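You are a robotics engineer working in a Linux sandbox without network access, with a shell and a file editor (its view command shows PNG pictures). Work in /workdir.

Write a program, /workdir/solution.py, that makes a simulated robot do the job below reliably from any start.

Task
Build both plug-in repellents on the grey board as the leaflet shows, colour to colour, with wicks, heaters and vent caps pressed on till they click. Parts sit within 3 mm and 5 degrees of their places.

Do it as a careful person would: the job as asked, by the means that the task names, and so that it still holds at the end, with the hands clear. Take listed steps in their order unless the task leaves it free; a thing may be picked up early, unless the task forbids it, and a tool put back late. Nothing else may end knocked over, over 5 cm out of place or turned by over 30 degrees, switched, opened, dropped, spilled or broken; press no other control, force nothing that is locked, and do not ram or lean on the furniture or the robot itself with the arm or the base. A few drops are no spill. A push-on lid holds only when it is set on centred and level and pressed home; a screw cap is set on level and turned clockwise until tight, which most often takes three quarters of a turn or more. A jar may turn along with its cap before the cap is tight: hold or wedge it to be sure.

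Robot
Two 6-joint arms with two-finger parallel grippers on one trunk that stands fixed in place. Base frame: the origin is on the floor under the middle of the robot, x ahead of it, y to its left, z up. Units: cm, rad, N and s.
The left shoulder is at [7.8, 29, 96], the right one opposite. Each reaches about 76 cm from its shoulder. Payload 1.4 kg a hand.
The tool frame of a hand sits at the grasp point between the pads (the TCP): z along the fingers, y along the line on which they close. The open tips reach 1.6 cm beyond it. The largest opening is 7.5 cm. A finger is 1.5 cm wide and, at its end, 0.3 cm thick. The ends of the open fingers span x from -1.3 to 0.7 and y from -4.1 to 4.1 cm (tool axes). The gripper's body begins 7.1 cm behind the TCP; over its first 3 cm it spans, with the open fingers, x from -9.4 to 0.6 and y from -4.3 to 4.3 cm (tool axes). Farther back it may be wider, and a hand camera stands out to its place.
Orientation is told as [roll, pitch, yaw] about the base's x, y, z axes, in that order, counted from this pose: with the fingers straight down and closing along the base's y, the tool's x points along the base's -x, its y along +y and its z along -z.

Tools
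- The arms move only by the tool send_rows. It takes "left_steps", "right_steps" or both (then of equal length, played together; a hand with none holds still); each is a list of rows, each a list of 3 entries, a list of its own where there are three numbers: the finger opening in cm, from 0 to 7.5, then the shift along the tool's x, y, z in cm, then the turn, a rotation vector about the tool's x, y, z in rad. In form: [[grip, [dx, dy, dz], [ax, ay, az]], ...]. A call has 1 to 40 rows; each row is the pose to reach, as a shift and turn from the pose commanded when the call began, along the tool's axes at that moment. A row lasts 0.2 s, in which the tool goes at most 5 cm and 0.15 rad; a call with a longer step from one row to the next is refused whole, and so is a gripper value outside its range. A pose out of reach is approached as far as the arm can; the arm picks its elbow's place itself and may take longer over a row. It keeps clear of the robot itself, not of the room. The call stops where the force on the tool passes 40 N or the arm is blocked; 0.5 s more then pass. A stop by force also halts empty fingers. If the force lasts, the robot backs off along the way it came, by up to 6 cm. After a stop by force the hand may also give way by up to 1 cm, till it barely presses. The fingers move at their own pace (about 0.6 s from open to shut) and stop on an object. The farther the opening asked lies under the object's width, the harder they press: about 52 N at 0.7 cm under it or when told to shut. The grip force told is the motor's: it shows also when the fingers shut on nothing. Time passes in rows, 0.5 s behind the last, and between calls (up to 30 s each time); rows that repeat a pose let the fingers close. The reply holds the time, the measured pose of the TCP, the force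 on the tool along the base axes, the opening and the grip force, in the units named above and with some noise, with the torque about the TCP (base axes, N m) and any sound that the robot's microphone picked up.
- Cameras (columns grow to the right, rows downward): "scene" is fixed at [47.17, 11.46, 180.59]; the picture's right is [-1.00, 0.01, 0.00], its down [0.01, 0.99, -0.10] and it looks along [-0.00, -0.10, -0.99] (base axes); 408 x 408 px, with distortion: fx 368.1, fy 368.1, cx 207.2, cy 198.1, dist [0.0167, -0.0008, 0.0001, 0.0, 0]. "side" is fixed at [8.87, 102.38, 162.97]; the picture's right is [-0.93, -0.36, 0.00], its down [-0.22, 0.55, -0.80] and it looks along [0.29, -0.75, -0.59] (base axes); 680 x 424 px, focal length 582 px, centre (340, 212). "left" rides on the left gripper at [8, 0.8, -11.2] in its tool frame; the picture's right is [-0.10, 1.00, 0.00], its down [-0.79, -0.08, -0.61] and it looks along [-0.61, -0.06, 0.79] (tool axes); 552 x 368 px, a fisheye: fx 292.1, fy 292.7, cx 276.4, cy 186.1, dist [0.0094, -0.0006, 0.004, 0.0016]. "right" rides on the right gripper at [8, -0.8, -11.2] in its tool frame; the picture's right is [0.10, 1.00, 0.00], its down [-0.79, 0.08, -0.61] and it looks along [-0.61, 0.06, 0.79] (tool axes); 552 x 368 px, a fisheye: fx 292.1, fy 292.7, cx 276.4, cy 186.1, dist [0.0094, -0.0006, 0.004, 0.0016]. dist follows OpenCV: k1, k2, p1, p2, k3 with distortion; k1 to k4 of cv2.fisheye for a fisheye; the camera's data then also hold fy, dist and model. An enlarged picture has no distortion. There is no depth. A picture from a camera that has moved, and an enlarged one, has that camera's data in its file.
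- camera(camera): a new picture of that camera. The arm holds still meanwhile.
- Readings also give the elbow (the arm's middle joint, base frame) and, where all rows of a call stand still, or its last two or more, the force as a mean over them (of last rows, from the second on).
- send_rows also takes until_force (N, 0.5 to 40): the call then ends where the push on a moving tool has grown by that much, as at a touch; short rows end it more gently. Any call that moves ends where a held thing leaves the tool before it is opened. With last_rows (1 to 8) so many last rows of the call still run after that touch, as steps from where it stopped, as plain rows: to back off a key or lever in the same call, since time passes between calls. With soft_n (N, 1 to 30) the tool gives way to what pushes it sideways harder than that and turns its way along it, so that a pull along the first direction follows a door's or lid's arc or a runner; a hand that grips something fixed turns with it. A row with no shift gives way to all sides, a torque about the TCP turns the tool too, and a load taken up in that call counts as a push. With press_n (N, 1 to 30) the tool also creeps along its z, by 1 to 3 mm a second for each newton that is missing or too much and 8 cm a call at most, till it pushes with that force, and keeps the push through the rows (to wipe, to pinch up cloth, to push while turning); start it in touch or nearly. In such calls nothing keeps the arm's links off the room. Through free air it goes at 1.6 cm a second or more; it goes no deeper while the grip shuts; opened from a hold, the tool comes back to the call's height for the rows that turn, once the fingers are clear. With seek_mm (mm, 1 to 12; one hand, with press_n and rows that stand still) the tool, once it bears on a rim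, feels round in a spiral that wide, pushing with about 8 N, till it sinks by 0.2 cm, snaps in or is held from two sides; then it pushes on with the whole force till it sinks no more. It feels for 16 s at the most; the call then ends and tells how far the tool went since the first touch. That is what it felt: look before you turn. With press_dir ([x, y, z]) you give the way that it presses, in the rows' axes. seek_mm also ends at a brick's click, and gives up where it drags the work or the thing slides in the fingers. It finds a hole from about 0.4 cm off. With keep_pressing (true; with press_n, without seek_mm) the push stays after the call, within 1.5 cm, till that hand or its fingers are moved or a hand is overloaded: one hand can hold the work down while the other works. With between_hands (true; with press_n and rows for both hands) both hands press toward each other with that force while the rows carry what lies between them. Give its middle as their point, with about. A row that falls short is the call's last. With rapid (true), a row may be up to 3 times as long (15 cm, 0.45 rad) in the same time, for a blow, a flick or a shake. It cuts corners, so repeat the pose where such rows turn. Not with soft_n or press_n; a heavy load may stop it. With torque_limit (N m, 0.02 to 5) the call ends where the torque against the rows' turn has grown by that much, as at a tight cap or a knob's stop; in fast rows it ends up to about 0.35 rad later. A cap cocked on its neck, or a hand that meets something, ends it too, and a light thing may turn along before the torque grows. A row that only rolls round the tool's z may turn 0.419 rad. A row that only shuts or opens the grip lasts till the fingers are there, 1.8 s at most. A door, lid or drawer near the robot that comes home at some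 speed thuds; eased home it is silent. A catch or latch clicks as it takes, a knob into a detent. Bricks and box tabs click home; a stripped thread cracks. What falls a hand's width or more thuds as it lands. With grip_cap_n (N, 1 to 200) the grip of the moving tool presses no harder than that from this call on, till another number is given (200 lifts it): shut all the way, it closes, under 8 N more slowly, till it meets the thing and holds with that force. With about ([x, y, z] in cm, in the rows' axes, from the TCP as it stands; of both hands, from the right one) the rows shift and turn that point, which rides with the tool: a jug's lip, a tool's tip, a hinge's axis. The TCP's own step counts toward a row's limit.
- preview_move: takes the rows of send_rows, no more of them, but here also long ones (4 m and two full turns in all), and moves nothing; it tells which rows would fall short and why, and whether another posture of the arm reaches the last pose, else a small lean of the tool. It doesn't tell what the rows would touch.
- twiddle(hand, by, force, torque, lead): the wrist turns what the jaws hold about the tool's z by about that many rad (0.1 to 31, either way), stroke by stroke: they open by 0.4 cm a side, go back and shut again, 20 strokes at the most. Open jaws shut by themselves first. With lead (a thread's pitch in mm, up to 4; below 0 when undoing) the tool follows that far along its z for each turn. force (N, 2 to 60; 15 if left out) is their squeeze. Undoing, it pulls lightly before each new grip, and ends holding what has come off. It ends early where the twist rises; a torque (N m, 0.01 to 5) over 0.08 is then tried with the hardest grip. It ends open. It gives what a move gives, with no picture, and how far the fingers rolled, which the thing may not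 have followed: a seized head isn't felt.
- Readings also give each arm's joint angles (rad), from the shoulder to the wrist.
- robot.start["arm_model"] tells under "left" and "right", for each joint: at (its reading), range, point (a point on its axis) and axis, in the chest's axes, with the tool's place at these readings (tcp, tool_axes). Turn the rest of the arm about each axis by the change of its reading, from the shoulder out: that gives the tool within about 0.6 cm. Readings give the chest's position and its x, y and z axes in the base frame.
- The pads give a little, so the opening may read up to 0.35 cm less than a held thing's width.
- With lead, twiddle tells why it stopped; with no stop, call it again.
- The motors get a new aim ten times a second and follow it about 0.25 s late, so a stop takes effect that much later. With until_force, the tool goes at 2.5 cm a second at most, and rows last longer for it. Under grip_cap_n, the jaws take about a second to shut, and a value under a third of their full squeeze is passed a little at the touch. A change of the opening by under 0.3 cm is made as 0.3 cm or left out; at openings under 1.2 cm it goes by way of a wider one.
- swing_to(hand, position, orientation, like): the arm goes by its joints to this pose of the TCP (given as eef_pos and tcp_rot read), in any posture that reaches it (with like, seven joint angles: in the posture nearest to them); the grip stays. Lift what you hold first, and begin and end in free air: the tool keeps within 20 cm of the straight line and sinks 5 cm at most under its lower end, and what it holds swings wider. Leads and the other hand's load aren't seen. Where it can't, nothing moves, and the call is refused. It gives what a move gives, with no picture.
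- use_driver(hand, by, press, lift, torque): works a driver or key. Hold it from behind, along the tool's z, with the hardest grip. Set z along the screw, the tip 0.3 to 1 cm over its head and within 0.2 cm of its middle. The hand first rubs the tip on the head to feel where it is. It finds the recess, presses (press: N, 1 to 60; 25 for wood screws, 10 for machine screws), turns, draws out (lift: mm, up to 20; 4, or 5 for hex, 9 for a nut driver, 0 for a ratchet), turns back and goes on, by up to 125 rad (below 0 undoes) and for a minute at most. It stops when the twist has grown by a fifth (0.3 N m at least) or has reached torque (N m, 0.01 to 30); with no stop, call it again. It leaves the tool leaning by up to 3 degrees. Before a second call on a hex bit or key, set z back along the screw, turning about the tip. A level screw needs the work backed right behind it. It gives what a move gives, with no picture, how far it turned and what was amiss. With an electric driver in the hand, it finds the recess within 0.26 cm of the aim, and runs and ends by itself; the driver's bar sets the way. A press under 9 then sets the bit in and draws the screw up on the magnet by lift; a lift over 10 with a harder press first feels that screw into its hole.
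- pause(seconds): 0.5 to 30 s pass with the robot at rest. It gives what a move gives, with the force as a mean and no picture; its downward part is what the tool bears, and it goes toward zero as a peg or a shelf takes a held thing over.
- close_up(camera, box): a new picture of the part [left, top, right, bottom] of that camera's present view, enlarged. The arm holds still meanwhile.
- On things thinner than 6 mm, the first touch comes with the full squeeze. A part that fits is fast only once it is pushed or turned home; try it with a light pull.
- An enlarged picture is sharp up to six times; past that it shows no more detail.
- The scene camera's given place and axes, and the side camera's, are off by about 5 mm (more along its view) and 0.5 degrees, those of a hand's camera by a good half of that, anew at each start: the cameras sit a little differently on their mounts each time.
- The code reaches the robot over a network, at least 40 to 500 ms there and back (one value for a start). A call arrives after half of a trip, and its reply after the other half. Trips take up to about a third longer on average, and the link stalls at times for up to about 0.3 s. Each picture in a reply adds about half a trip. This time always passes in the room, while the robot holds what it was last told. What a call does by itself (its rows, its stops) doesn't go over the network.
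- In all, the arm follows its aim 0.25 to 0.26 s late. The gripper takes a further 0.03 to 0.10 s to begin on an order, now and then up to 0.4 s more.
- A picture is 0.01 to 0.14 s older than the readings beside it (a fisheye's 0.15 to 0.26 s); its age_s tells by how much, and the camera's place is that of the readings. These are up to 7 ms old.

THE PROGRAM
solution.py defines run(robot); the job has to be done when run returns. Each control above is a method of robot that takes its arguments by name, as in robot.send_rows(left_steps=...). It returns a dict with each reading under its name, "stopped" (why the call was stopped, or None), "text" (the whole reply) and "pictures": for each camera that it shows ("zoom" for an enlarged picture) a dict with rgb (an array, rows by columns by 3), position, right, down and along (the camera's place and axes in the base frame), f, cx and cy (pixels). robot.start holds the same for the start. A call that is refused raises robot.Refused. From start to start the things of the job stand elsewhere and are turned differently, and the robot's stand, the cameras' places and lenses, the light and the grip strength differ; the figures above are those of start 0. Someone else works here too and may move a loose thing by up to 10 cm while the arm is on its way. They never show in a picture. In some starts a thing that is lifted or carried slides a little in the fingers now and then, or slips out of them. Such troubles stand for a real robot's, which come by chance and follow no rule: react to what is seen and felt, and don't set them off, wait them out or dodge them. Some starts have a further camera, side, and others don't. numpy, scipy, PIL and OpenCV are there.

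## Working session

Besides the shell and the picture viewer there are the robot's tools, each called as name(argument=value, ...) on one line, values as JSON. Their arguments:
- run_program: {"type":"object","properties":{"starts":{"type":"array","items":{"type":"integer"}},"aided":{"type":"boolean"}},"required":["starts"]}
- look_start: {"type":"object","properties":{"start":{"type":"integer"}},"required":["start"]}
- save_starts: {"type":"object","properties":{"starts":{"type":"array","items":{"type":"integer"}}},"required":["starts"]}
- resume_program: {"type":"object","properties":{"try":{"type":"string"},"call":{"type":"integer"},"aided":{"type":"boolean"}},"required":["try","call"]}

Start 0 reads:
clock: 0.0
left_eef_pos: [30.21, 14.17, 97.82]
left_tcp_rot: [-0.007, -0.002, -0.005]
left_wrist_force: [-0.9, 1.2, 0.0]
left_wrist_torque: [0.02, -0.04, 0.01]
left_finger_gap: 7.49
left_grip_force: 0.1
left_joint angles: [0.503, 0.206, 0.0, 1.606, 1.325, 1.566, 0.497]
left_elbow: [12.5, 26.4, 121.8]
right_eef_pos: [26.67, -6.21, 97.79]
right_tcp_rot: [0.002, -0.003, 0.005]
right_wrist_force: [0.2, -0.3, 0.1]
right_wrist_torque: [-0.02, 0.01, 0.0]
right_finger_gap: 7.49
right_grip_force: 0.0
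right_joint angles: [0.761, 0.279, 0.0, 1.513, 1.346, 1.571, 0.756]
right_elbow: [12.7, -23.59, 121.4]
chest position: [0.01, 0.01, 96.0]
chest axes: [[1.0, 0.0, 0.0], [0.0, 1.0, 0.0], [0.0, 0.0, 1.0]]
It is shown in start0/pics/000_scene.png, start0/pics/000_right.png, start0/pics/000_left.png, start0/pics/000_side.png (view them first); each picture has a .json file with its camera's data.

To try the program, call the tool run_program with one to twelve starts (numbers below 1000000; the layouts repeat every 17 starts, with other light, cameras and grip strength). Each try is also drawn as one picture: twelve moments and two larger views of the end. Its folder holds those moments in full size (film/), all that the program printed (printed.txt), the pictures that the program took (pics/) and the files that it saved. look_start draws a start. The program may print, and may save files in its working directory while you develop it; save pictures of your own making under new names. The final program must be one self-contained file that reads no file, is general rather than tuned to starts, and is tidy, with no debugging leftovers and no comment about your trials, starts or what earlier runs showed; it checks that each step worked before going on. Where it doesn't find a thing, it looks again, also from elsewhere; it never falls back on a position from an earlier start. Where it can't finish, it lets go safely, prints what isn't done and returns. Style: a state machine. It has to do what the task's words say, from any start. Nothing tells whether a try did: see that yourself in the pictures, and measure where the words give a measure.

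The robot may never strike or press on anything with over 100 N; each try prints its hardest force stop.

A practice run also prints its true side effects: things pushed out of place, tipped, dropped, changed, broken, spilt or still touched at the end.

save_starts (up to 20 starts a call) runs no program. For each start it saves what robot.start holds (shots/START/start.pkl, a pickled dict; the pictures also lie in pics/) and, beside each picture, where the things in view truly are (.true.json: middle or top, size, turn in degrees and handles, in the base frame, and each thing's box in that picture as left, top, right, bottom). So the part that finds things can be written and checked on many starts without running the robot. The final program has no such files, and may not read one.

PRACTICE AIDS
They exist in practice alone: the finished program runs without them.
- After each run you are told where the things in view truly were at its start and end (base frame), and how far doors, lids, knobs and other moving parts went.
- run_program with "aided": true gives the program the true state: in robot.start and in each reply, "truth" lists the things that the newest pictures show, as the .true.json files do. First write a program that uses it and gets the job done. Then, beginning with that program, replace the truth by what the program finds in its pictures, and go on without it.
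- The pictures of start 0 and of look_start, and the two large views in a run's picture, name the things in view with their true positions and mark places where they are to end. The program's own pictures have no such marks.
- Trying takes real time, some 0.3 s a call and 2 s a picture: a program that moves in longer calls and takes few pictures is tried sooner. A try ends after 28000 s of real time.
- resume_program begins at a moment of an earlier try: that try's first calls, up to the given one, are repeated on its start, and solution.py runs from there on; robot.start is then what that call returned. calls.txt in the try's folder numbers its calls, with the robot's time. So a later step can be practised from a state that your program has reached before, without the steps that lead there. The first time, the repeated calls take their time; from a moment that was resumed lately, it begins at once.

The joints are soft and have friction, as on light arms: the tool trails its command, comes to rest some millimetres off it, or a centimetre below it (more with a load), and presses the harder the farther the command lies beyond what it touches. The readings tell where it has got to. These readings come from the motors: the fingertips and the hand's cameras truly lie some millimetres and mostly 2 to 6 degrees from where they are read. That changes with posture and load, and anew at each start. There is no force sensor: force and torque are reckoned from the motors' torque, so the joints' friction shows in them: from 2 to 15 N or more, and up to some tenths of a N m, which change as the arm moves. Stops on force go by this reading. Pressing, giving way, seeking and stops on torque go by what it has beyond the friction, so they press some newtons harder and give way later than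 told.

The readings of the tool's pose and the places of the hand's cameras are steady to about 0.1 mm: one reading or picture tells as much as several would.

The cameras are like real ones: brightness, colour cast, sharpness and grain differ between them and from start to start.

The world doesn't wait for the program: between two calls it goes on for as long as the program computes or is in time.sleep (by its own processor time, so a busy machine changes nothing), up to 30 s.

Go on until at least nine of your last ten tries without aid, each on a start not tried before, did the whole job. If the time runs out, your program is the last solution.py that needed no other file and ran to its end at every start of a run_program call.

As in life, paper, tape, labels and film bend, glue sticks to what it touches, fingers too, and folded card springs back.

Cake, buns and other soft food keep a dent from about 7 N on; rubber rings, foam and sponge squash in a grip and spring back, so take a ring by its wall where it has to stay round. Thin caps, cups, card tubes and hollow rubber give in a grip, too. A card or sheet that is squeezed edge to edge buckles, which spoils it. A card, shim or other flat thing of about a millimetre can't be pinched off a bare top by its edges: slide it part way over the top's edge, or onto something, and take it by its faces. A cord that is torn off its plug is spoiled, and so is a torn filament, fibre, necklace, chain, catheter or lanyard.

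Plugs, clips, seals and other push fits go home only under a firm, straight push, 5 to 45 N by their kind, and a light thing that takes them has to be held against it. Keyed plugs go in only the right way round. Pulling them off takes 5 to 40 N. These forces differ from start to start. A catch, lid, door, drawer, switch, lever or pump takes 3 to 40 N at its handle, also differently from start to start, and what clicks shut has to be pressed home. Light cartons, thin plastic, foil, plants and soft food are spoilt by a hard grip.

```bash
cd /workdir; ls -laR . | head -50; nproc; free -g; python3 -V; cat start0/pics/*.json
```

```text
.:
total 16
drwxr-xr-x  4 agent agent 4096 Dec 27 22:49 .
drwxr-xr-x 22 root  root  4096 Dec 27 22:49 ..
drwxr-xr-x  2 agent agent 4096 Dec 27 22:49 pics
drwxr-xr-x  3 agent agent 4096 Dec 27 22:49 start0

./pics:
total 8
drwxr-xr-x 2 agent agent 4096 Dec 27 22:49 .
drwxr-xr-x 4 agent agent 4096 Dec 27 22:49 ..

./start0:
total 12
drwxr-xr-x 3 agent agent 4096 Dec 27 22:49 .
drwxr-xr-x 4 agent agent 4096 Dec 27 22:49 ..
drwxr-xr-x 2 agent agent 4096 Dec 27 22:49 pics

./start0/pics:
total 1200
drwxr-xr-x 2 agent agent   4096 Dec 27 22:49 .
drwxr-xr-x 3 agent agent   4096 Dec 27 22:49 ..
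-rw-r--r-- 1 agent agent    271 Jan  1  1970 000_left.json
-rw-r--r-- 1 agent agent 269379 Jan  1  1970 000_left.png
-rw-r--r-- 1 agent agent    271 Jan  1  1970 000_right.json
-rw-r--r-- 1 agent agent 277697 Jan  1  1970 000_right.png
-rw-r--r-- 1 agent agent    270 Jan  1  1970 000_scene.json
-rw-r--r-- 1 agent agent 235221 Jan  1  1970 000_scene.png
-rw-r--r-- 1 agent agent    195 Jan  1  1970 000_side.json
-rw-r--r-- 1 agent agent 415857 Jan  1  1970 000_side.png
2
               total        used        free      shared  buff/cache   available
Mem:               3           0           3           0           0           3
Swap:              0           0           0
Python 3.13.15
{"position": [22.18, 15.05, 108.93], "right": [0.103, 0.9946, -0.0069], "down": [0.7864, -0.0772, 0.6128], "along": [0.609, -0.0686, -0.7903], "f": 292.1, "cx": 276.4, "cy": 186.1, "fy": 292.7, "dist": [0.0094, -0.0006, 0.004, 0.0016], "model": "fisheye", "age_s": 0.204}{"position": [18.64, -7.01, 108.89], "right": [-0.1016, 0.9949, 0.0012], "down": [0.7856, 0.0795, 0.6136], "along": [0.6103, 0.0633, -0.7896], "f": 292.1, "cx": 276.4, "cy": 186.1, "fy": 292.7, "dist": [0.0094, -0.0006, 0.004, 0.0016], "model": "fisheye", "age_s": 0.172}{"position": [47.17, 11.46, 180.59], "right": [-0.9999, 0.0137, 0.0], "down": [0.0136, 0.9944, -0.1046], "along": [-0.0014, -0.1046, -0.9945], "f": 368.1, "cx": 207.2, "cy": 198.1, "fy": 368.1, "dist": [0.0167, -0.0008, 0.0001, 0.0, 0], "model": "radial", "age_s": 0.02}{"position": [8.87, 102.38, 162.97], "right": [-0.9314, -0.3641, 0.0], "down": [-0.2165, 0.5538, -0.804], "along": [0.2927, -0.7489, -0.5946], "f": 582.5, "cx": 340.0, "cy": 212.0, "age_s": 0.04}
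```

View /workdir/start0/pics/000_scene.png

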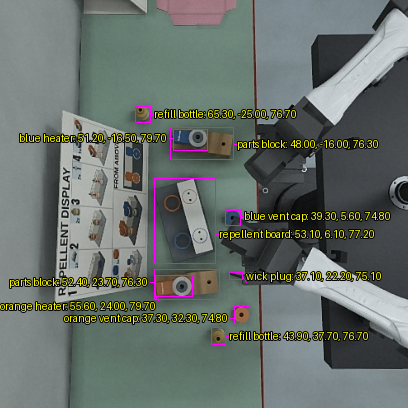

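View /workdir/start0/pics/000_right.png

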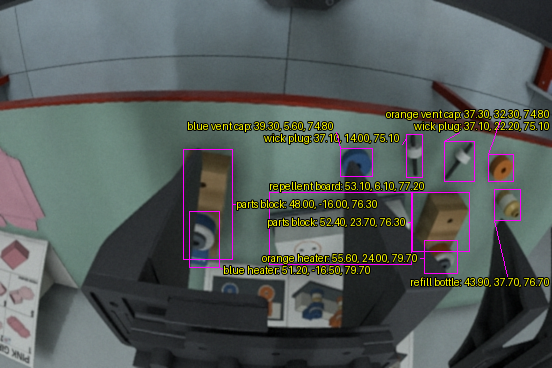

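View /workdir/start0/pics/000_left.png

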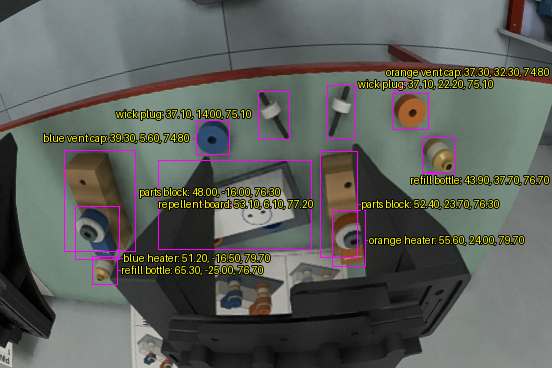

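View /workdir/start0/pics/000_side.png

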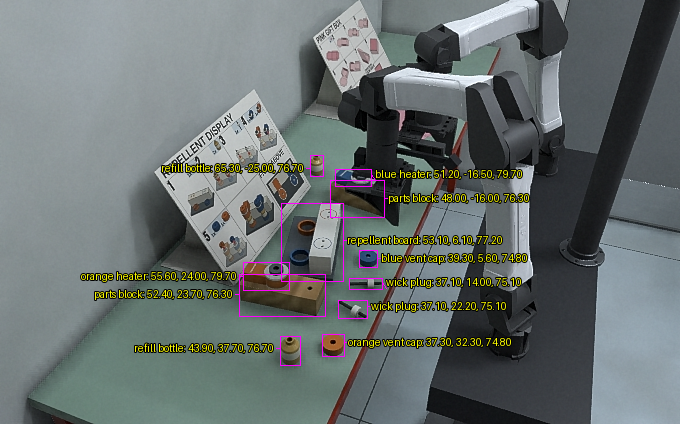

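save_starts(starts=[0,1,2,3,4,5,6,7,8,9,10,11,12,13,14,15,16])

```text
shots/0: start.pkl, pics/000_scene.true.json, pics/000_right.true.json, pics/000_left.true.json, pics/000_side.true.json
shots/1: start.pkl, pics/000_scene.true.json, pics/000_right.true.json, pics/000_left.true.json, pics/000_side.true.json
shots/2: start.pkl, pics/000_scene.true.json, pics/000_right.true.json, pics/000_left.true.json, pics/000_side.true.json
shots/3: start.pkl, pics/000_scene.true.json, pics/000_right.true.json, pics/000_left.true.json, pics/000_side.true.json
shots/4: start.pkl, pics/000_scene.true.json, pics/000_right.true.json, pics/000_left.true.json, pics/000_side.true.json
shots/5: start.pkl, pics/000_scene.true.json, pics/000_right.true.json, pics/000_left.true.json, pics/000_side.true.json
shots/6: start.pkl, pics/000_scene.true.json, pics/000_right.true.json, pics/000_left.true.json, pics/000_side.true.json
shots/7: start.pkl, pics/000_scene.true.json, pics/000_right.true.json, pics/000_left.true.json, pics/000_side.true.json
shots/8: start.pkl, pics/000_scene.true.json, pics/000_right.true.json, pics/000_left.true.json, pics/000_side.true.json
shots/9: start.pkl, pics/000_scene.true.json, pics/000_right.true.json, pics/000_left.true.json, pics/000_side.true.json
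shots/10: start.pkl, pics/000_scene.true.json, pics/000_right.true.json, pics/000_left.true.json, pics/000_side.true.json
shots/11: start.pkl, pics/000_scene.true.json, pics/000_right.true.json, pics/000_left.true.json, pics/000_side.true.json
shots/12: start.pkl, pics/000_scene.true.json, pics/000_right.true.json, pics/000_left.true.json, pics/000_side.true.json
shots/13: start.pkl, pics/000_scene.true.json, pics/000_right.true.json, pics/000_left.true.json, pics/000_side.true.json
shots/14: start.pkl, pics/000_scene.true.json, pics/000_right.true.json, pics/000_left.true.json, pics/000_side.true.json
shots/15: start.pkl, pics/000_scene.true.json, pics/000_right.true.json, pics/000_left.true.json, pics/000_side.true.json
shots/16: start.pkl, pics/000_scene.true.json, pics/000_right.true.json, pics/000_left.true.json, pics/000_side.true.json
```

```bash
cd /workdir; ls -R shots | head -40; cat shots/0/pics/*scene*.true.json shots/0/*scene*.true.json 2>/dev/null; pip list 2>/dev/null
```

```text
shots:
0
1
10
11
12
13
14
15
16
2
3
4
5
6
7
8
9

shots/0:
pics
start.pkl

shots/0/pics:
000_left.json
000_left.png
000_left.true.json
000_right.json
000_right.png
000_right.true.json
000_scene.json
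000_scene.png
000_scene.true.json
000_side.json
000_side.png
000_side.true.json

shots/1:
pics
start.pkl
{"time_s": 0.0, "things": [{"name": "repellent board", "centre": [53.1, 6.1, 77.2], "size": [22.0, 12.5, 6.4], "yaw": 105.0, "tilt": 0, "foot_top_z": [74.0, 80.4], "box": [154, 178, 215, 263]}, {"name": "refill bottle", "centre": [43.9, 37.7, 76.7], "size": [3.6, 3.6, 5.4], "yaw": -81.0, "tilt": 0, "foot_top_z": [74.0, 79.4], "box": [211, 327, 225, 344]}, {"name": "refill bottle", "centre": [65.3, -25.0, 76.7], "size": [3.6, 3.6, 5.4], "yaw": -135.0, "tilt": 0, "foot_top_z": [74.0, 79.4], "box": [135, 106, 150, 122]}, {"name": "wick plug", "centre": [37.1, 22.2, 75.1], "size": [2.3, 2.3, 7.1], "yaw": -18.0, "tilt": 90, "foot_top_z": [74.0, 76.3], "box": [229, 272, 242, 279]}, {"name": "orange heater", "centre": [55.6, 24.0, 79.7], "size": [5.0, 9.4, 5.6], "yaw": -84.0, "tilt": 0, "foot_top_z": [76.9, 82.5], "box": [155, 275, 192, 296]}, {"name": "orange vent cap", "centre": [37.3, 32.3, 74.8], "size": [4.2, 4.2, 1.7], "yaw": -55.0, "tilt": 0, "foot_top_z": [74.0, 75.7], "box": [234, 306, 249, 323]}, {"name": "wick plug", "centre": [37.1, 14.0, 75.1], "size": [2.3, 2.3, 7.1], "yaw": 23.0, "tilt": 90, "foot_top_z": [74.0, 76.3]}, {"name": "blue heater", "centre": [51.2, -16.5, 79.7], "size": [5.0, 9.4, 5.6], "yaw": -98.0, "tilt": 0, "foot_top_z": [76.9, 82.5], "box": [173, 129, 207, 150]}, {"name": "blue vent cap", "centre": [39.3, 5.6, 74.8], "size": [4.2, 4.2, 1.7], "yaw": 43.0, "tilt": 0, "foot_top_z": [74.0, 75.7], "box": [225, 210, 240, 225]}, {"name": "parts block", "centre": [48.0, -16.0, 76.3], "size": [6.0, 17.0, 4.7], "yaw": -98.0, "tilt": 0, "foot_top_z": [74.0, 78.7], "box": [170, 127, 233, 159]}, {"name": "parts block", "centre": [52.4, 23.7, 76.3], "size":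 [6.0, 17.0, 4.7], "yaw": -84.0, "tilt": 0, "foot_top_z": [74.0, 78.7], "box": [154, 269, 219, 299]}]}
```

```bash
cd /workdir; python3 -c "
import pickle, json
for s in range(17):
    d=pickle.load(open(f'shots/{s}/start.pkl','rb'))
    if s==0:
        for k,v in d.items():
            if k=='pictures':
                for c,p in v.items(): print(c,{a:(b if a!='rgb' else b.shape) for a,b in p.items()})
            else: print(k,v)
    print('----',s, d['left_eef_pos'], d['right_eef_pos'], d['chest position'], list(d['pictures']), d['pictures']['scene']['position'], d['pictures']['scene']['rgb'].shape, d['pictures']['left']['rgb'].shape)
    t=json.load(open(f'shots/{s}/pics/000_scene.true.json'))
    for th in t['things']: print('   ',th['name'],th['centre'],th['size'],th['yaw'],th['tilt'],th['foot_top_z'], {k:v for k,v in th.items() if k not in ('name','centre','size','yaw','tilt','foot_top_z','box')})
"; python3 -c "
import numpy, scipy, cv2, PIL; print(numpy.__version__, scipy.__version__, cv2.__version__, PIL.__version__)"; python3 -c "import matplotlib" ; python3 -c "import torch"; python3 -c "import sklearn"; which gcc g++ cc
```

```text
stopped None
text clock: 0.0
left_eef_pos: [30.21, 14.17, 97.82]
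left_tcp_rot: [-0.007, -0.002, -0.005]
left_wrist_force: [-0.9, 1.2, 0.0]
left_wrist_torque: [0.02, -0.04, 0.01]
left_finger_gap: 7.49
left_grip_force: 0.1
left_joint angles: [0.503, 0.206, 0.0, 1.606, 1.325, 1.566, 0.497]
left_elbow: [12.5, 26.4, 121.8]
right_eef_pos: [26.67, -6.21, 97.79]
right_tcp_rot: [0.002, -0.003, 0.005]
right_wrist_force: [0.2, -0.3, 0.1]
right_wrist_torque: [-0.02, 0.01, 0.0]
right_finger_gap: 7.49
right_grip_force: 0.0
right_joint angles: [0.761, 0.279, 0.0, 1.513, 1.346, 1.571, 0.756]
right_elbow: [12.7, -23.59, 121.4]
chest position: [0.01, 0.01, 96.0]
chest axes: [[1.0, 0.0, 0.0], [0.0, 1.0, 0.0], [0.0, 0.0, 1.0]]
clock 0.0
left_eef_pos [30.21, 14.17, 97.82]
left_tcp_rot [-0.007, -0.002, -0.005]
left_wrist_force [-0.9, 1.2, 0.0]
left_wrist_torque [0.02, -0.04, 0.01]
left_finger_gap 7.49
left_grip_force 0.1
left_joint angles [0.503, 0.206, 0.0, 1.606, 1.325, 1.566, 0.497]
left_elbow [12.5, 26.4, 121.8]
right_eef_pos [26.67, -6.21, 97.79]
right_tcp_rot [0.002, -0.003, 0.005]
right_wrist_force [0.2, -0.3, 0.1]
right_wrist_torque [-0.02, 0.01, 0.0]
right_finger_gap 7.49
right_grip_force 0.0
right_joint angles [0.761, 0.279, 0.0, 1.513, 1.346, 1.571, 0.756]
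right_elbow [12.7, -23.59, 121.4]
chest position [0.01, 0.01, 96.0]
chest axes [[1.0, 0.0, 0.0], [0.0, 1.0, 0.0], [0.0, 0.0, 1.0]]
scene {'position': array([ 47.17,  11.46, 180.59]), 'right': array([-0.9999,  0.0137,  0.    ]), 'down': array([ 0.0136,  0.9944, -0.1046]), 'along': array([-0.0014, -0.1046, -0.9945]), 'f': 368.1, 'cx': 207.2, 'cy': 198.1, 'fy': 368.1, 'dist': array([ 0.0167, -0.0008,  0.0001,  0.    ,  0.    ]), 'model': 'radial', 'age_s': 0.02, 'rgb': (408, 408, 3)}
right {'position': array([ 18.64,  -7.01, 108.89]), 'right': array([-0.1016,  0.9949,  0.0012]), 'down': array([0.7856, 0.0795, 0.6136]), 'along': array([ 0.6103,  0.0633, -0.7896]), 'f': 292.1, 'cx': 276.4, 'cy': 186.1, 'fy': 292.7, 'dist': array([ 0.0094, -0.0006,  0.004 ,  0.0016]), 'model': 'fisheye', 'age_s': 0.172, 'rgb': (368, 552, 3)}
left {'position': array([ 22.18,  15.05, 108.93]), 'right': array([ 0.103 ,  0.9946, -0.0069]), 'down': array([ 0.7864, -0.0772,  0.6128]), 'along': array([ 0.609 , -0.0686, -0.7903]), 'f': 292.1, 'cx': 276.4, 'cy': 186.1, 'fy': 292.7, 'dist': array([ 0.0094, -0.0006,  0.004 ,  0.0016]), 'model': 'fisheye', 'age_s': 0.204, 'rgb': (368, 552, 3)}
side {'position': array([  8.87, 102.38, 162.97]), 'right': array([-0.9314, -0.3641,  0.    ]), 'down': array([-0.2165,  0.5538, -0.804 ]), 'along': array([ 0.2927, -0.7489, -0.5946]), 'f': 582.5, 'cx': 340.0, 'cy': 212.0, 'age_s': 0.04, 'rgb': (424, 680, 3)}
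arm_model {'left': {'at': [0.50265, 0.2056, 0.0, 1.60623, 1.32558, 1.56539, 0.49777], 'range': [[-2.58309, 3.01942], [-1.53589, 2.05949], [0.0, 0.0], [0.03491, 3.05433], [-1.53589, 1.53589], [0.03491, 3.10669], [-2.05949, 2.05949]], 'point': [[6.0, 30.0, -4.09], [7.75, 29.03, 0.0], [7.75, 29.03, 0.0], [12.47, 26.44, 25.84], [34.58, 14.29, 25.82], [38.07, 12.37, 18.44], [34.61, 14.25, 14.89]], 'axis': [[0.0, 0.0, -1.0], [0.4818, 0.8763, 0.0], [0.0, 0.0, 0.0], [0.4818, 0.8763, 0.0], [0.4818, 0.8763, 0.0], [0.8763, -0.4818, 0.0042], [-0.0011, 0.0067, 1.0]], 'slides': [False, False, False, False, False, False, False], 'tcp': [30.22, 14.18, 1.79], 'tool_axes': [[-1.0, 0.005, -0.0012], [0.005, 1.0, -0.0067], [0.0011, -0.0067, -1.0]]}, 'right': {'at': [0.76044, 0.27943, 0.0, 1.5132, 1.34565, 1.57149, 0.7559], 'range': [[-2.58309, 3.01942], [-1.53589, 2.05949], [0.0, 0.0], [0.03491, 3.05433], [-1.53589, 1.53589], [0.03491, 3.10669], [-2.05949, 2.05949]], 'point': [[6.0, -30.0, -4.09], [7.45, -28.62, 0.0], [7.45, -28.62, 0.0], [12.72, -23.6, 25.38], [30.99, -6.22, 25.84], [33.87, -3.48, 18.45], [31.02, -6.2, 14.91]], 'axis': [[0.0, 0.0, 1.0], [-0.6893, 0.7245, 0.0], [0.0, 0.0, 0.0], [-0.6893, 0.7245, 0.0], [-0.6893, 0.7245, 0.0], [-0.7245, -0.6893, -0.0032], [0.0028, 0.0017, -1.0]], 'slides': [False, False, False, False, False, False, False], 'tcp': [26.66, -6.2, 1.8], 'tool_axes': [[-1.0, -0.0047, -0.0028], [-0.0047, 1.0, 0.0017], [0.0028, 0.0017, -1.0]]}}
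---- 0 [30.21, 14.17, 97.82] [26.67, -6.21, 97.79] [0.01, 0.01, 96.0] ['scene', 'right', 'left', 'side'] [ 47.17  11.46 180.59] (408, 408, 3) (368, 552, 3)
    repellent board [53.1, 6.1, 77.2] [22.0, 12.5, 6.4] 105.0 0 [74.0, 80.4] {}
    refill bottle [43.9, 37.7, 76.7] [3.6, 3.6, 5.4] -81.0 0 [74.0, 79.4] {}
    refill bottle [65.3, -25.0, 76.7] [3.6, 3.6, 5.4] -135.0 0 [74.0, 79.4] {}
    wick plug [37.1, 22.2, 75.1] [2.3, 2.3, 7.1] -18.0 90 [74.0, 76.3] {}
    orange heater [55.6, 24.0, 79.7] [5.0, 9.4, 5.6] -84.0 0 [76.9, 82.5] {}
    orange vent cap [37.3, 32.3, 74.8] [4.2, 4.2, 1.7] -55.0 0 [74.0, 75.7] {}
    wick plug [37.1, 14.0, 75.1] [2.3, 2.3, 7.1] 23.0 90 [74.0, 76.3] {}
    blue heater [51.2, -16.5, 79.7] [5.0, 9.4, 5.6] -98.0 0 [76.9, 82.5] {}
    blue vent cap [39.3, 5.6, 74.8] [4.2, 4.2, 1.7] 43.0 0 [74.0, 75.7] {}
    parts block [48.0, -16.0, 76.3] [6.0, 17.0, 4.7] -98.0 0 [74.0, 78.7] {}
    parts block [52.4, 23.7, 76.3] [6.0, 17.0, 4.7] -84.0 0 [74.0, 78.7] {}
---- 1 [29.93, 25.7, 97.69] [27.18, -3.89, 97.7] [0.01, 0.0, 96.0] ['scene', 'right', 'left', 'side'] [  0.93  13.69 214.9 ] (408, 408, 3) (368, 552, 3)
    repellent board [53.5, 15.6, 77.2] [22.0, 12.5, 6.4] -92.0 0 [74.0, 80.4] {}
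    refill bottle [43.3, 54.4, 76.7] [3.6, 3.6, 5.4] 77.0 0 [74.0, 79.4] {}
    refill bottle [37.0, 19.3, 76.7] [3.6, 3.6, 5.4] -115.0 0 [74.0, 79.4] {}
    wick plug [37.8, 29.8, 75.1] [2.3, 2.3, 7.1] 42.0 90 [74.0, 76.3] {}
    orange heater [55.5, 33.4, 79.7] [5.0, 9.4, 5.6] -90.0 0 [76.9, 82.5] {}
    orange vent cap [51.2, 43.1, 74.8] [4.2, 4.2, 1.7] -133.0 0 [74.0, 75.7] {}
    wick plug [54.5, -25.8, 75.1] [2.3, 2.3, 7.1] -142.0 90 [74.0, 76.3] {}
    blue heater [56.3, -2.5, 79.7] [5.0, 9.4, 5.6] -85.0 0 [76.9, 82.5] {}
    blue vent cap [38.6, 7.9, 74.8] [4.2, 4.2, 1.7] -50.0 0 [74.0, 75.7] {}
    parts block [52.3, 33.4, 76.3] [6.0, 17.0, 4.7] -90.0 0 [74.0, 78.7] {}
    parts block [53.1, -2.8, 76.3] [6.0, 17.0, 4.7] -85.0 0 [74.0, 78.7] {}
---- 2 [25.93, 8.49, 102.82] [25.51, -46.92, 97.67] [-0.01, 0.0, 96.0] ['scene', 'right', 'left', 'side'] [ 59.99 -19.78 183.29] (408, 408, 3) (368, 552, 3)
    repellent board [44.3, 5.0, 77.2] [22.0, 12.5, 6.4] -90.0 0 [74.0, 80.4] {}
    refill bottle [33.9, 19.4, 76.7] [3.6, 3.6, 5.4] -159.0 0 [74.0, 79.4] {}
    refill bottle [54.5, -26.0, 76.7] [3.6, 3.6, 5.4] 179.0 0 [74.0, 79.4] {}
    wick plug [30.0, -7.5, 75.1] [2.3, 2.3, 7.1] -121.0 90 [74.0, 76.3] {}
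    orange heater [45.5, 28.2, 79.7] [5.0, 9.4, 5.6] -93.0 0 [76.9, 82.5] {}
    orange vent cap [51.1, 36.1, 74.8] [4.2, 4.2, 1.7] -68.0 0 [74.0, 75.7] {}
    wick plug [44.9, -24.9, 75.1] [2.3, 2.3, 7.1] 175.0 90 [74.0, 76.3] {}
    blue heater [46.4, -16.3, 79.7] [5.0, 9.4, 5.6] -98.0 0 [76.9, 82.5] {}
    blue vent cap [27.2, 3.5, 74.8] [4.2, 4.2, 1.7] -151.0 0 [74.0, 75.7] {}
2.3.5 1.16.1 4.12.0 12.3.0Traceback (most recent call last):
  File "<string>", line 12, in <module>
    for th in t['things']: print('   ',th['name'],th['centre'],th['size'],th['yaw'],th['tilt'],th['foot_top_z'], {k:v for k,v in th.items() if k not in ('name','centre','size','yaw','tilt','foot_top_z','box')})
                                                               ~~^^^^^^^^
KeyError: 'size'
Traceback (most recent call last):
  File "<string>", line 1, in <module>
    import matplotlib
ModuleNotFoundError: No module named 'matplotlib'
Traceback (most recent call last):
  File "<string>", line 1, in <module>
    import torch
ModuleNotFoundError: No module named 'torch'
Traceback (most recent call last):
  File "<string>", line 1, in <module>
    import sklearn
ModuleNotFoundError: No module named 'sklearn'
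which: no gcc in (/usr/local/sbin:/usr/local/bin:/usr/sbin:/usr/bin:/sbin:/bin)
which: no g++ in (/usr/local/sbin:/usr/local/bin:/usr/sbin:/usr/bin:/sbin:/bin)
which: no cc in (/usr/local/sbin:/usr/local/bin:/usr/sbin:/usr/bin:/sbin:/bin)
```

```bash
cd /workdir; python3 -c "
import pickle, json
for s in range(17):
    d=pickle.load(open(f'shots/{s}/start.pkl','rb'))
    print('----',s, d['left_eef_pos'], d['right_eef_pos'], list(d['pictures']), d['pictures']['scene']['position'], d['pictures']['scene']['f'], d['pictures']['left']['f'])
    t=json.load(open(f'shots/{s}/pics/000_scene.true.json'))
    o=[]
    for th in t['things']:
        if 'size' in th: o.append(f\"{th['name'].replace('repellent ','').replace('refill ','').replace('orange','o').replace('blue','b').replace('parts ','').replace(' plug','').replace('vent ','')} {th['centre'][0]:.0f},{th['centre'][1]:.0f} y{th['yaw']:.0f}\"+(f\" z{th['foot_top_z']} {th['size']}\" if 'board' in th['name'] else ''))
        else: o.append(str(th))
    print('   '+'; '.join(o))
"
```

```text
---- 0 [30.21, 14.17, 97.82] [26.67, -6.21, 97.79] ['scene', 'right', 'left', 'side'] [ 47.17  11.46 180.59] 368.1 292.1
   board 53,6 y105 z[74.0, 80.4] [22.0, 12.5, 6.4]; bottle 44,38 y-81; bottle 65,-25 y-135; wick 37,22 y-18; o heater 56,24 y-84; o cap 37,32 y-55; wick 37,14 y23; b heater 51,-16 y-98; b cap 39,6 y43; block 48,-16 y-98; block 52,24 y-84
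---- 1 [29.93, 25.7, 97.69] [27.18, -3.89, 97.7] ['scene', 'right', 'left', 'side'] [  0.93  13.69 214.9 ] 510.4 292.1
   board 54,16 y-92 z[74.0, 80.4] [22.0, 12.5, 6.4]; bottle 43,54 y77; bottle 37,19 y-115; wick 38,30 y42; o heater 56,33 y-90; o cap 51,43 y-133; wick 54,-26 y-142; b heater 56,-2 y-85; b cap 39,8 y-50; block 52,33 y-90; block 53,-3 y-85
---- 2 [25.93, 8.49, 102.82] [25.51, -46.92, 97.67] ['scene', 'right', 'left', 'side'] [ 59.99 -19.78 183.29] 472.1 292.1
   board 44,5 y-90 z[74.0, 80.4] [22.0, 12.5, 6.4]; bottle 34,19 y-159; bottle 54,-26 y179; wick 30,-8 y-121; o heater 46,28 y-93; o cap 51,36 y-68; wick 45,-25 y175; b heater 46,-16 y-98; b cap 27,4 y-151; {'name': 'pink gift box lid flap', 'centre': [39.3, -55.2, 74.1], 'handles': [[39.3, -54.2, 74.1]], 'moves': 'turns', 'axis': [1.0, 0.0, 0.0], 'pivot': [39.3, -56.9, 74.1], 'now': 0.0, 'shut_open': [90.0, 0.0], 'box': [-5, 367, 29, 410]}; {'name': 'pink gift box left lid wing', 'centre': [29.0, -63.8, 74.1], 'handles': [[27.9, -62.8, 74.1]], 'moves': 'turns', 'axis': [0.0, 1.0, 0.0], 'pivot': [30.6, -64.0, 74.1], 'now': 0.0, 'shut_open': [90.0, 0.0]}; {'name': 'pink gift box lid', 'centre': [39.3, -64.0, 74.1], 'moves': 'turns', 'axis': [1.0, 0.0, 0.0], 'pivot': [39.3, -71.2, 74.1], 'now': 0.0, 'shut_open': [90.0, 0.0], 'box': [-5, 395, 6, 410]}; {'name': 'pink gift box left back ear', 'centre': [28.0, -73.4, 74.1], 'handles': [[28.9, -71.6, 74.1]], 'moves': 'turns', 'axis': [1.0, 0.0, 0.0], 'pivot': [27.9, -75.8, 74.1], 'now': 0.0, 'shut_open': [90.0, 0.0]}; block 42,28 y-93; {'name': 'pink gift box right lid wing', 'centre': [49.6, -63.8, 74.1], 'handles': [[50.7, -62.8, 74.1]], 'moves': 'turns', 'axis': [0.0, -1.0, 0.0], 'pivot': [48.0, -64.0, 74.1], 'now': 0.0, 'shut_open': [90.0, 0.0]}; {'name':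 'pink gift box back wall', 'centre': [39.3, -73.3, 74.1], 'moves': 'turns', 'axis': [1.0, 0.0, 0.0], 'pivot': [39.3, -75.5, 74.1], 'now': -0.0, 'shut_open': [90.0, 0.0]}
---- 3 [30.1, 14.32, 100.51] [25.79, -9.85, 103.05] ['scene', 'right', 'left', 'side'] [ 60.03 -11.34 176.59] 458.1 292.1
   board 52,4 y88 z[74.0, 80.4] [22.0, 12.5, 6.4]; bottle 44,33 y55; bottle 54,-23 y-98; wick 39,21 y-19; o heater 56,24 y-90; o cap 54,34 y-64; wick 41,10 y117; b heater 56,-14 y-90; b cap 47,-30 y7; block 53,24 y-90; block 53,-14 y-90
---- 4 [25.52, 47.1, 97.74] [26.2, -8.02, 99.97] ['scene', 'right', 'left', 'side'] [ 21.29  14.37 174.52] 382.9 292.1
   board 54,2 y-78 z[74.0, 80.4] [22.0, 12.5, 6.4]; bottle 61,34 y-62; bottle 60,-15 y81; wick 40,42 y111; o heater 47,21 y-115; o cap 51,34 y88; wick 39,6 y-32; b heater 49,-16 y-75; b cap 38,-7 y124; block 46,-17 y-75; block 44,22 y-115
---- 5 [27.8, 43.47, 100.31] [33.07, -21.51, 100.13] ['scene', 'right', 'left', 'side'] [ 53.81  -1.59 182.53] 358.6 292.1
   board 46,6 y-79 z[74.0, 80.4] [22.0, 12.5, 6.4]; bottle 56,38 y167; bottle 67,-29 y-174; wick 65,32 y-67; o heater 47,24 y-84; o cap 47,36 y160; wick 42,-20 y-12; b heater 53,-13 y-91; b cap 51,-26 y20; block 50,-13 y-91; block 44,24 y-84
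---- 6 [25.31, 47.27, 97.72] [31.35, -11.45, 97.84] ['scene', 'right', 'left', 'side'] [ 69.54   3.14 179.76] 387.0 292.1
   board 54,17 y-76 z[74.0, 80.4] [22.0, 12.5, 6.4]; bottle 51,46 y-59; bottle 54,-14 y-79; wick 41,8 y1; o heater 53,37 y-97; o cap 38,27 y-173; wick 65,-27 y-174; b heater 56,-4 y-92; b cap 41,-14 y-37; block 53,-3 y-92; block 50,38 y-97
---- 7 [31.64, 11.09, 97.68] [23.45, -48.85, 97.66] ['scene', 'right', 'left', 'side'] [ 33.1  -14.49 189.58] 467.8 292.1
   board 57,0 y-77 z[74.0, 80.4] [22.0, 12.5, 6.4]; bottle 50,33 y-42; bottle 43,-10 y-66; wick 43,4 y-122; o heater 58,19 y-90; o cap 66,33 y-25; wick 45,-26 y145; b heater 62,-20 y-80; b cap 55,-31 y-93; block 54,19 y-90; {'name': 'pink gift box left lid wing', 'centre': [44.0, -68.8, 74.1], 'handles': [[42.9, -67.8, 74.1]], 'moves': 'turns', 'axis': [0.0, 1.0, 0.0], 'pivot': [45.6, -69.0, 74.1], 'now': 0.0, 'shut_open': [90.0, 0.0], 'box': [395, 347, 419, 381]}; {'name': 'pink gift box lid flap', 'centre': [54.3, -60.2, 74.1], 'handles': [[54.3, -59.2, 74.1]], 'moves': 'turns', 'axis': [1.0, 0.0, 0.0], 'pivot': [54.3, -61.9, 74.1], 'now': 0.0, 'shut_open': [90.0, 0.0], 'box': [388, 286, 419, 344]}; {'name': 'pink gift box left back ear', 'centre': [43.0, -78.4, 74.1], 'handles': [[43.9, -76.6, 74.1]], 'moves': 'turns', 'axis': [1.0, 0.0, 0.0], 'pivot': [42.9, -80.8, 74.1], 'now': 0.0, 'shut_open': [90.0, 0.0]}; {'name': 'pink gift box lid', 'centre': [54.3, -69.0, 74.1], 'moves': 'turns', 'axis': [1.0, 0.0, 0.0], 'pivot': [54.3, -76.2, 74.1], 'now': 0.0, 'shut_open': [90.0, 0.0], 'box': [395, 313, 419, 362]}
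---- 8 [24.65, 47.89, 99.84] [25.64, -9.7, 101.72] ['scene', 'right', 'left', 'side'] [ 24.74  47.08 219.04] 556.1 292.1
   board 48,8 y132 z[74.0, 80.4] [22.0, 12.5, 6.4]; bottle 62,21 y22; bottle 47,-27 y153; wick 59,31 y7; o heater 74,23 y-137; o cap 76,44 y86; wick 65,13 y-161; b heater 44,-8 y-133; b cap 29,5 y145; block 41,-6 y-133; {'name': 'pink gift box lid flap', 'centre': [10.0, -31.5, 74.1], 'handles': [[10.7, -30.8, 74.1]], 'moves': 'turns', 'axis': [0.71, -0.71, 0.0], 'pivot': [8.8, -32.7, 74.1], 'now': 0.0, 'shut_open': [90.0, 0.0]}; {'name': 'pink gift box lid', 'centre': [3.7, -37.7, 74.1], 'moves': 'turns', 'axis': [0.71, -0.71, 0.0], 'pivot': [-1.3, -42.8, 74.1], 'now': 0.0, 'shut_open': [90.0, 0.0]}
---- 9 [28.42, 42.93, 101.22] [29.86, -14.94, 101.55] ['scene', 'right', 'left', 'side'] [ 63.51 -19.13 181.38] 367.4 292.1
   board 48,0 y-79 z[74.0, 80.4] [22.0, 12.5, 6.4]; bottle 32,31 y143; bottle 72,-28 y-148; wick 60,30 y-111; o heater 50,24 y-75; o cap 52,39 y-121; wick 46,-38 y163; b heater 46,-21 y-114; b cap 34,-8 y54; block 43,-20 y-114; block 46,23 y-75; leaflet 69,-2 y-92
---- 10 [26.71, 45.1, 100.19] [31.22, -12.01, 97.85] ['scene', 'right', 'left', 'side'] [ 30.3   28.52 183.86] 460.6 292.1
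   board 51,12 y-16 z[74.0, 80.4] [22.0, 12.5, 6.4]; bottle 56,28 y113; bottle 43,-30 y-34; wick 63,34 y-173; o heater 71,20 y-142; o cap 76,31 y162; wick 34,-20 y98; b heater 40,-6 y-119; b cap 22,-11 y58; block 37,-4 y-119; {'name': 'pink gift box lid flap', 'centre': [10.0, -31.5, 74.1], 'handles': [[10.7, -30.8, 74.1]], 'moves': 'turns', 'axis': [0.71, -0.71, 0.0], 'pivot': [8.8, -32.7, 74.1], 'now': 0.0, 'shut_open': [90.0, 0.0]}; leaflet 68,-9 y-136; {'name': 'pink gift box lid', 'centre': [3.7, -37.7, 74.1], 'moves': 'turns', 'axis': [0.71, -0.71, 0.0], 'pivot': [-1.4, -42.8, 74.1], 'now': 0.0, 'shut_open': [90.0, 0.0]}; {'name': 'pink gift box right lid wing', 'centre': [11.2, -44.8, 74.1], 'handles': [[12.7, -44.9, 74.1]], 'moves': 'turns', 'axis': [-0.71, -0.71, 0.0], 'pivot': [9.9, -43.9, 74.1], 'now': 0.0, 'shut_open': [90.0, 0.0]}
---- 11 [29.3, 15.89, 97.79] [25.23, -10.42, 101.64] ['scene', 'right', 'left', 'side'] [ 24.35  27.13 176.45] 441.9 292.1
   board 50,14 y117 z[74.0, 80.4] [22.0, 12.5, 6.4]; bottle 71,29 y-127; bottle 47,-23 y-6; wick 78,21 y134; o heater 70,17 y-140; o cap 72,39 y-130; wick 27,3 y131; b heater 38,-3 y-126; b cap 30,-11 y94; block 36,-1 y-126; {'name': 'pink gift box lid flap', 'centre': [10.0, -31.5, 74.1], 'handles': [[10.7, -30.8, 74.1]], 'moves': 'turns', 'axis': [0.71, -0.71, 0.0], 'pivot': [8.8, -32.7, 74.1], 'now': 0.0, 'shut_open': [90.0, 0.0]}; block 68,20 y-140
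---- 12 [26.59, 45.21, 101.94] [31.34, -11.82, 97.71] ['scene', 'right', 'left', 'side'] [ 10.62   8.54 176.6 ] 368.2 292.1
   board 55,7 y-85 z[74.0, 80.4] [22.0, 12.5, 6.4]; bottle 58,34 y113; bottle 37,-14 y-46; wick 38,5 y-155; o heater 56,24 y-95; o cap 37,34 y-58; wick 42,-5 y-20; b heater 55,-14 y-88; b cap 40,-31 y148; block 52,-14 y-88; block 53,24 y-95
---- 13 [27.11, 45.18, 97.5] [33.51, -20.85, 97.7] ['scene', 'right', 'left', 'side'] [ 34.81  45.84 180.35] 414.8 292.1
   board 54,5 y-137 z[74.0, 80.4] [22.0, 12.5, 6.4]; bottle 47,20 y-162; bottle 44,-26 y-156; wick 42,8 y21; o heater 70,20 y-144; o cap 80,33 y148; wick 32,-14 y19; b heater 44,-7 y-135; b cap 30,-4 y153; block 42,-5 y-135; {'name': 'pink gift box lid flap', 'centre': [10.0, -31.5, 74.1], 'handles': [[10.7, -30.8, 74.1]], 'moves': 'turns', 'axis': [0.71, -0.71, 0.0], 'pivot': [8.8, -32.7, 74.1], 'now': 0.0, 'shut_open': [90.0, 0.0]}; {'name': 'pink gift box right lid wing', 'centre': [11.2, -44.8, 74.1], 'handles': [[12.7, -44.9, 74.1]], 'moves': 'turns', 'axis': [-0.71, -0.71, 0.0], 'pivot': [9.9, -43.9, 74.1], 'now': 0.0, 'shut_open': [90.0, 0.0]}; {'name': 'pink gift box lid', 'centre': [3.7, -37.7, 74.1], 'moves': 'turns', 'axis': [0.71, -0.71, 0.0], 'pivot': [-1.4, -42.8, 74.1], 'now': 0.0, 'shut_open': [90.0, 0.0]}; leaflet 70,-6 y-133
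---- 14 [25.8, 46.5, 97.64] [31.93, -9.8, 97.73] ['scene', 'right', 'left', 'side'] [ 64.88  16.39 182.13] 355.4 292.1
   board 55,8 y-90 z[74.0, 80.4] [22.0, 12.5, 6.4]; bottle 52,34 y-178; bottle 52,-28 y-141; wick 62,32 y152; o heater 51,24 y-94; o cap 66,40 y-58; wick 41,4 y73; b heater 56,-14 y-87; b cap 39,-10 y-30; block 53,-14 y-87; block 48,24 y-94
---- 15 [30.65, 13.09, 97.73] [29.46, -15.71, 97.69] ['scene', 'right', 'left', 'side'] [ 57.34  24.49 173.6 ] 430.7 292.1
   board 45,4 y-95 z[74.0, 80.4] [22.0, 12.5, 6.4]; bottle 32,37 y-166; bottle 41,-22 y104; wick 48,34 y147; o heater 46,25 y-97; o cap 29,29 y-109; wick 47,-30 y90; b heater 47,-14 y-89; b cap 32,-5 y24; block 44,-15 y-89; block 43,25 y-97; leaflet 64,5 y-90
---- 16 [25.08, 47.45, 97.71] [30.91, -12.96, 97.77] ['scene', 'right', 'left', 'side'] [ 11.94  32.98 212.16] 523.1 292.1
   board 48,17 y-3 z[74.0, 80.4] [22.0, 12.5, 6.4]; bottle 43,49 y-122; bottle 56,-24 y116; wick 42,4 y75; o heater 59,34 y-63; o cap 68,45 y151; wick 53,-16 y-111; b heater 61,-4 y-114; b cap 42,-14 y177; block 58,-2 y-114; block 56,33 y-63
```

```bash
cd /workdir; cat > solution.py <<'EOF'
import numpy as np
from PIL import Image
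def run(robot):
    for i,(cam,box) in enumerate([('side',[140,80,320,290]),('side',[150,140,250,240]),('side',[220,85,320,185]),('side',[180,190,280,290]),('side',[230,140,330,240]),('scene',[50,100,160,300]),('scene',[100,100,160,200]),('scene',[140,170,240,270]),('side',[270,190,370,290]),('side',[235,245,335,325]),('side',[270,270,380,370]),('side',[300,145,400,225])]):
        r=robot.close_up(camera=cam,box=box)
        if i==0: print(r['text'], {k:v for k,v in r['pictures']['zoom'].items() if k!='rgb'}, r['pictures']['zoom']['rgb'].shape)
EOF
```

```text
(no output)
```

run_program(starts=[0])

```text
start 0: the program ran to its end; ended at 4 s after 12 calls; force stops 0; side effects: none; picture: runs/002_start0/film.png
truly, at the start (base frame, cm): repellent board middle [53.1, 6.1, 77.2], turned 105.0 degrees; refill bottle middle [43.9, 37.7, 76.7], turned -81.0 degrees; refill bottle middle [65.3, -25.0, 76.7], turned -135.0 degrees; wick plug middle [37.1, 22.2, 75.1], turned -18.0 degrees; orange heater middle [55.6, 24.0, 79.7], turned -84.0 degrees; orange vent cap middle [37.3, 32.3, 74.8], turned -55.0 degrees; wick plug middle [37.1, 14.0, 75.1], turned 23.0 degrees; blue heater middle [51.2, -16.5, 79.7], turned -98.0 degrees; blue vent cap middle [39.3, 5.6, 74.8], turned 43.0 degrees; parts block middle [48.0, -16.0, 76.3], turned -98.0 degrees; parts block middle [52.4, 23.7, 76.3], turned -84.0 degrees
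truly, at the end (base frame, cm): repellent board middle [53.1, 6.1, 77.2], turned 105.0 degrees; refill bottle middle [43.9, 37.7, 76.7], turned -81.0 degrees; refill bottle middle [65.3, -25.0, 76.7], turned -135.0 degrees; wick plug middle [37.1, 22.2, 75.1], turned -18.0 degrees; orange heater middle [55.6, 24.0, 79.7], turned -84.0 degrees; orange vent cap middle [37.3, 32.3, 74.8], turned -55.0 degrees; wick plug middle [37.1, 14.0, 75.1], turned 23.0 degrees; blue heater middle [51.2, -16.5, 79.7], turned -98.0 degrees; blue vent cap middle [39.3, 5.6, 74.8], turned 43.0 degrees; parts block middle [48.0, -16.0, 76.3], turned -98.0 degrees; parts block middle [52.4, 23.7, 76.3], turned -84.0 degrees
2.02 times; it has an f, cx and cy of its own {'position': array([  8.87, 102.38, 162.97]), 'right': array([-0.9314, -0.3641,  0.    ]), 'down': array([-0.2165,  0.5538, -0.804 ]), 'along': array([ 0.2927, -0.7489, -0.5946]), 'f': 1176.0, 'cx': 562.1, 'cy': 266.5, 'age_s': 0.024} (424, 680, 3)
```

```bash
cd /workdir; ls runs/002_start0 runs/002_start0/pics runs/002_start0/film; cat runs/002_start0/calls.txt
```

```text
runs/002_start0:
calls.txt
film
film.png
pics
printed.txt
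solution.py

runs/002_start0/film:
00_0s.png
01_0s.png
02_0s.png
03_0s.png
04_0s.png
05_0s.png
06_4s.png
07_4s.png
08_4s.png
09_4s.png
10_4s.png
11_4s.png

runs/002_start0/pics:
000_left.json
000_left.png
000_right.json
000_right.png
000_scene.json
000_scene.png
000_side.json
000_side.png
001_zoom.json
001_zoom.png
002_zoom.json
002_zoom.png
003_zoom.json
003_zoom.png
004_zoom.json
004_zoom.png
005_zoom.json
005_zoom.png
006_zoom.json
006_zoom.png
007_zoom.json
007_zoom.png
008_zoom.json
008_zoom.png
009_zoom.json
009_zoom.png
010_zoom.json
010_zoom.png
011_zoom.json
011_zoom.png
012_zoom.json
012_zoom.png
1 0.1 s close_up
2 0.5 s close_up
3 0.8 s close_up
4 1.1 s close_up
5 1.4 s close_up
6 1.7 s close_up
7 2.0 s close_up
8 2.5 s close_up
9 2.9 s close_up
10 3.2 s close_up
11 3.5 s close_up
12 3.8 s close_up
```

View /workdir/runs/002_start0/film.png

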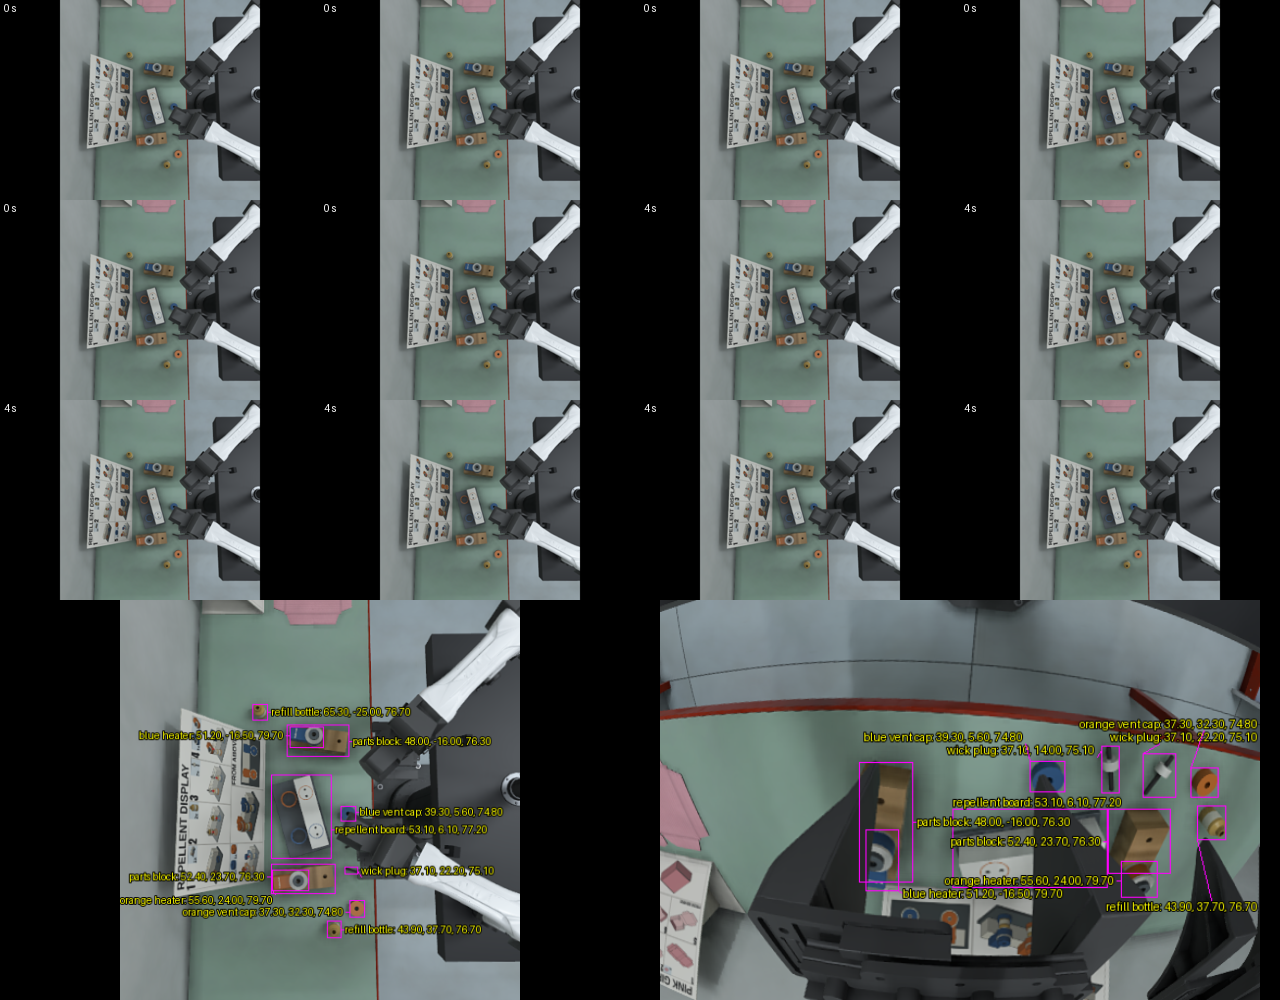

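View /workdir/runs/002_start0/pics/001_zoom.png

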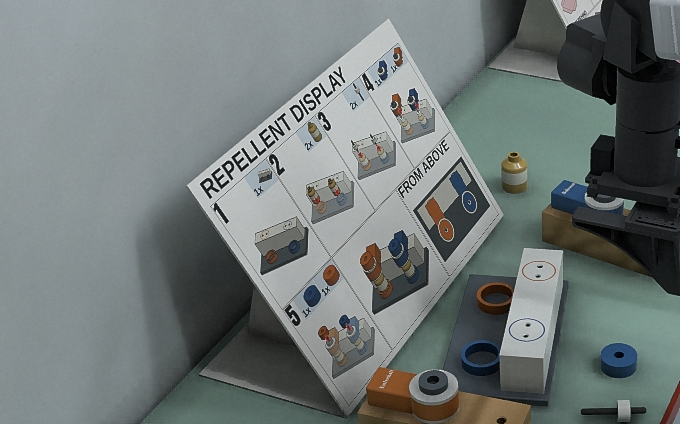

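View /workdir/runs/002_start0/pics/006_zoom.png

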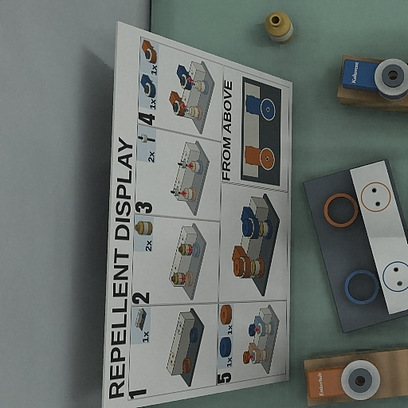

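```bash
cd /workdir; mkdir -p v; cat > mont.py <<'EOF'
import sys
from PIL import Image, ImageDraw
def mont(files,out,cols=2,scale=1.0,labels=None):
    ims=[Image.open(f).convert('RGB') if isinstance(f,str) else Image.fromarray(f) for f in files]
    ims=[i.resize((int(i.width*scale),int(i.height*scale)),Image.LANCZOS) for i in ims]
    w=max(i.width for i in ims);h=max(i.height for i in ims)
    rows=(len(ims)+cols-1)//cols
    M=Image.new('RGB',(w*cols,h*rows))
    d=ImageDraw.Draw(M)
    for k,i in enumerate(ims):
        M.paste(i,((k%cols)*w,(k//cols)*h))
        l=labels[k] if labels else (files[k].split('/')[-1] if isinstance(files[k],str) else str(k))
        d.text(((k%cols)*w+3,(k//cols)*h+3),l,fill=(255,255,0))
    M.save(out)
if __name__=='__main__':
    mont(sys.argv[4:],sys.argv[1],int(sys.argv[2]),float(sys.argv[3]))
EOF
P=runs/002_start0/pics; python3 mont.py v/a.png 2 1 $P/008_zoom.png $P/009_zoom.png $P/010_zoom.png $P/011_zoom.png $P/012_zoom.png $P/007_zoom.png
```

```text
(no output)
```

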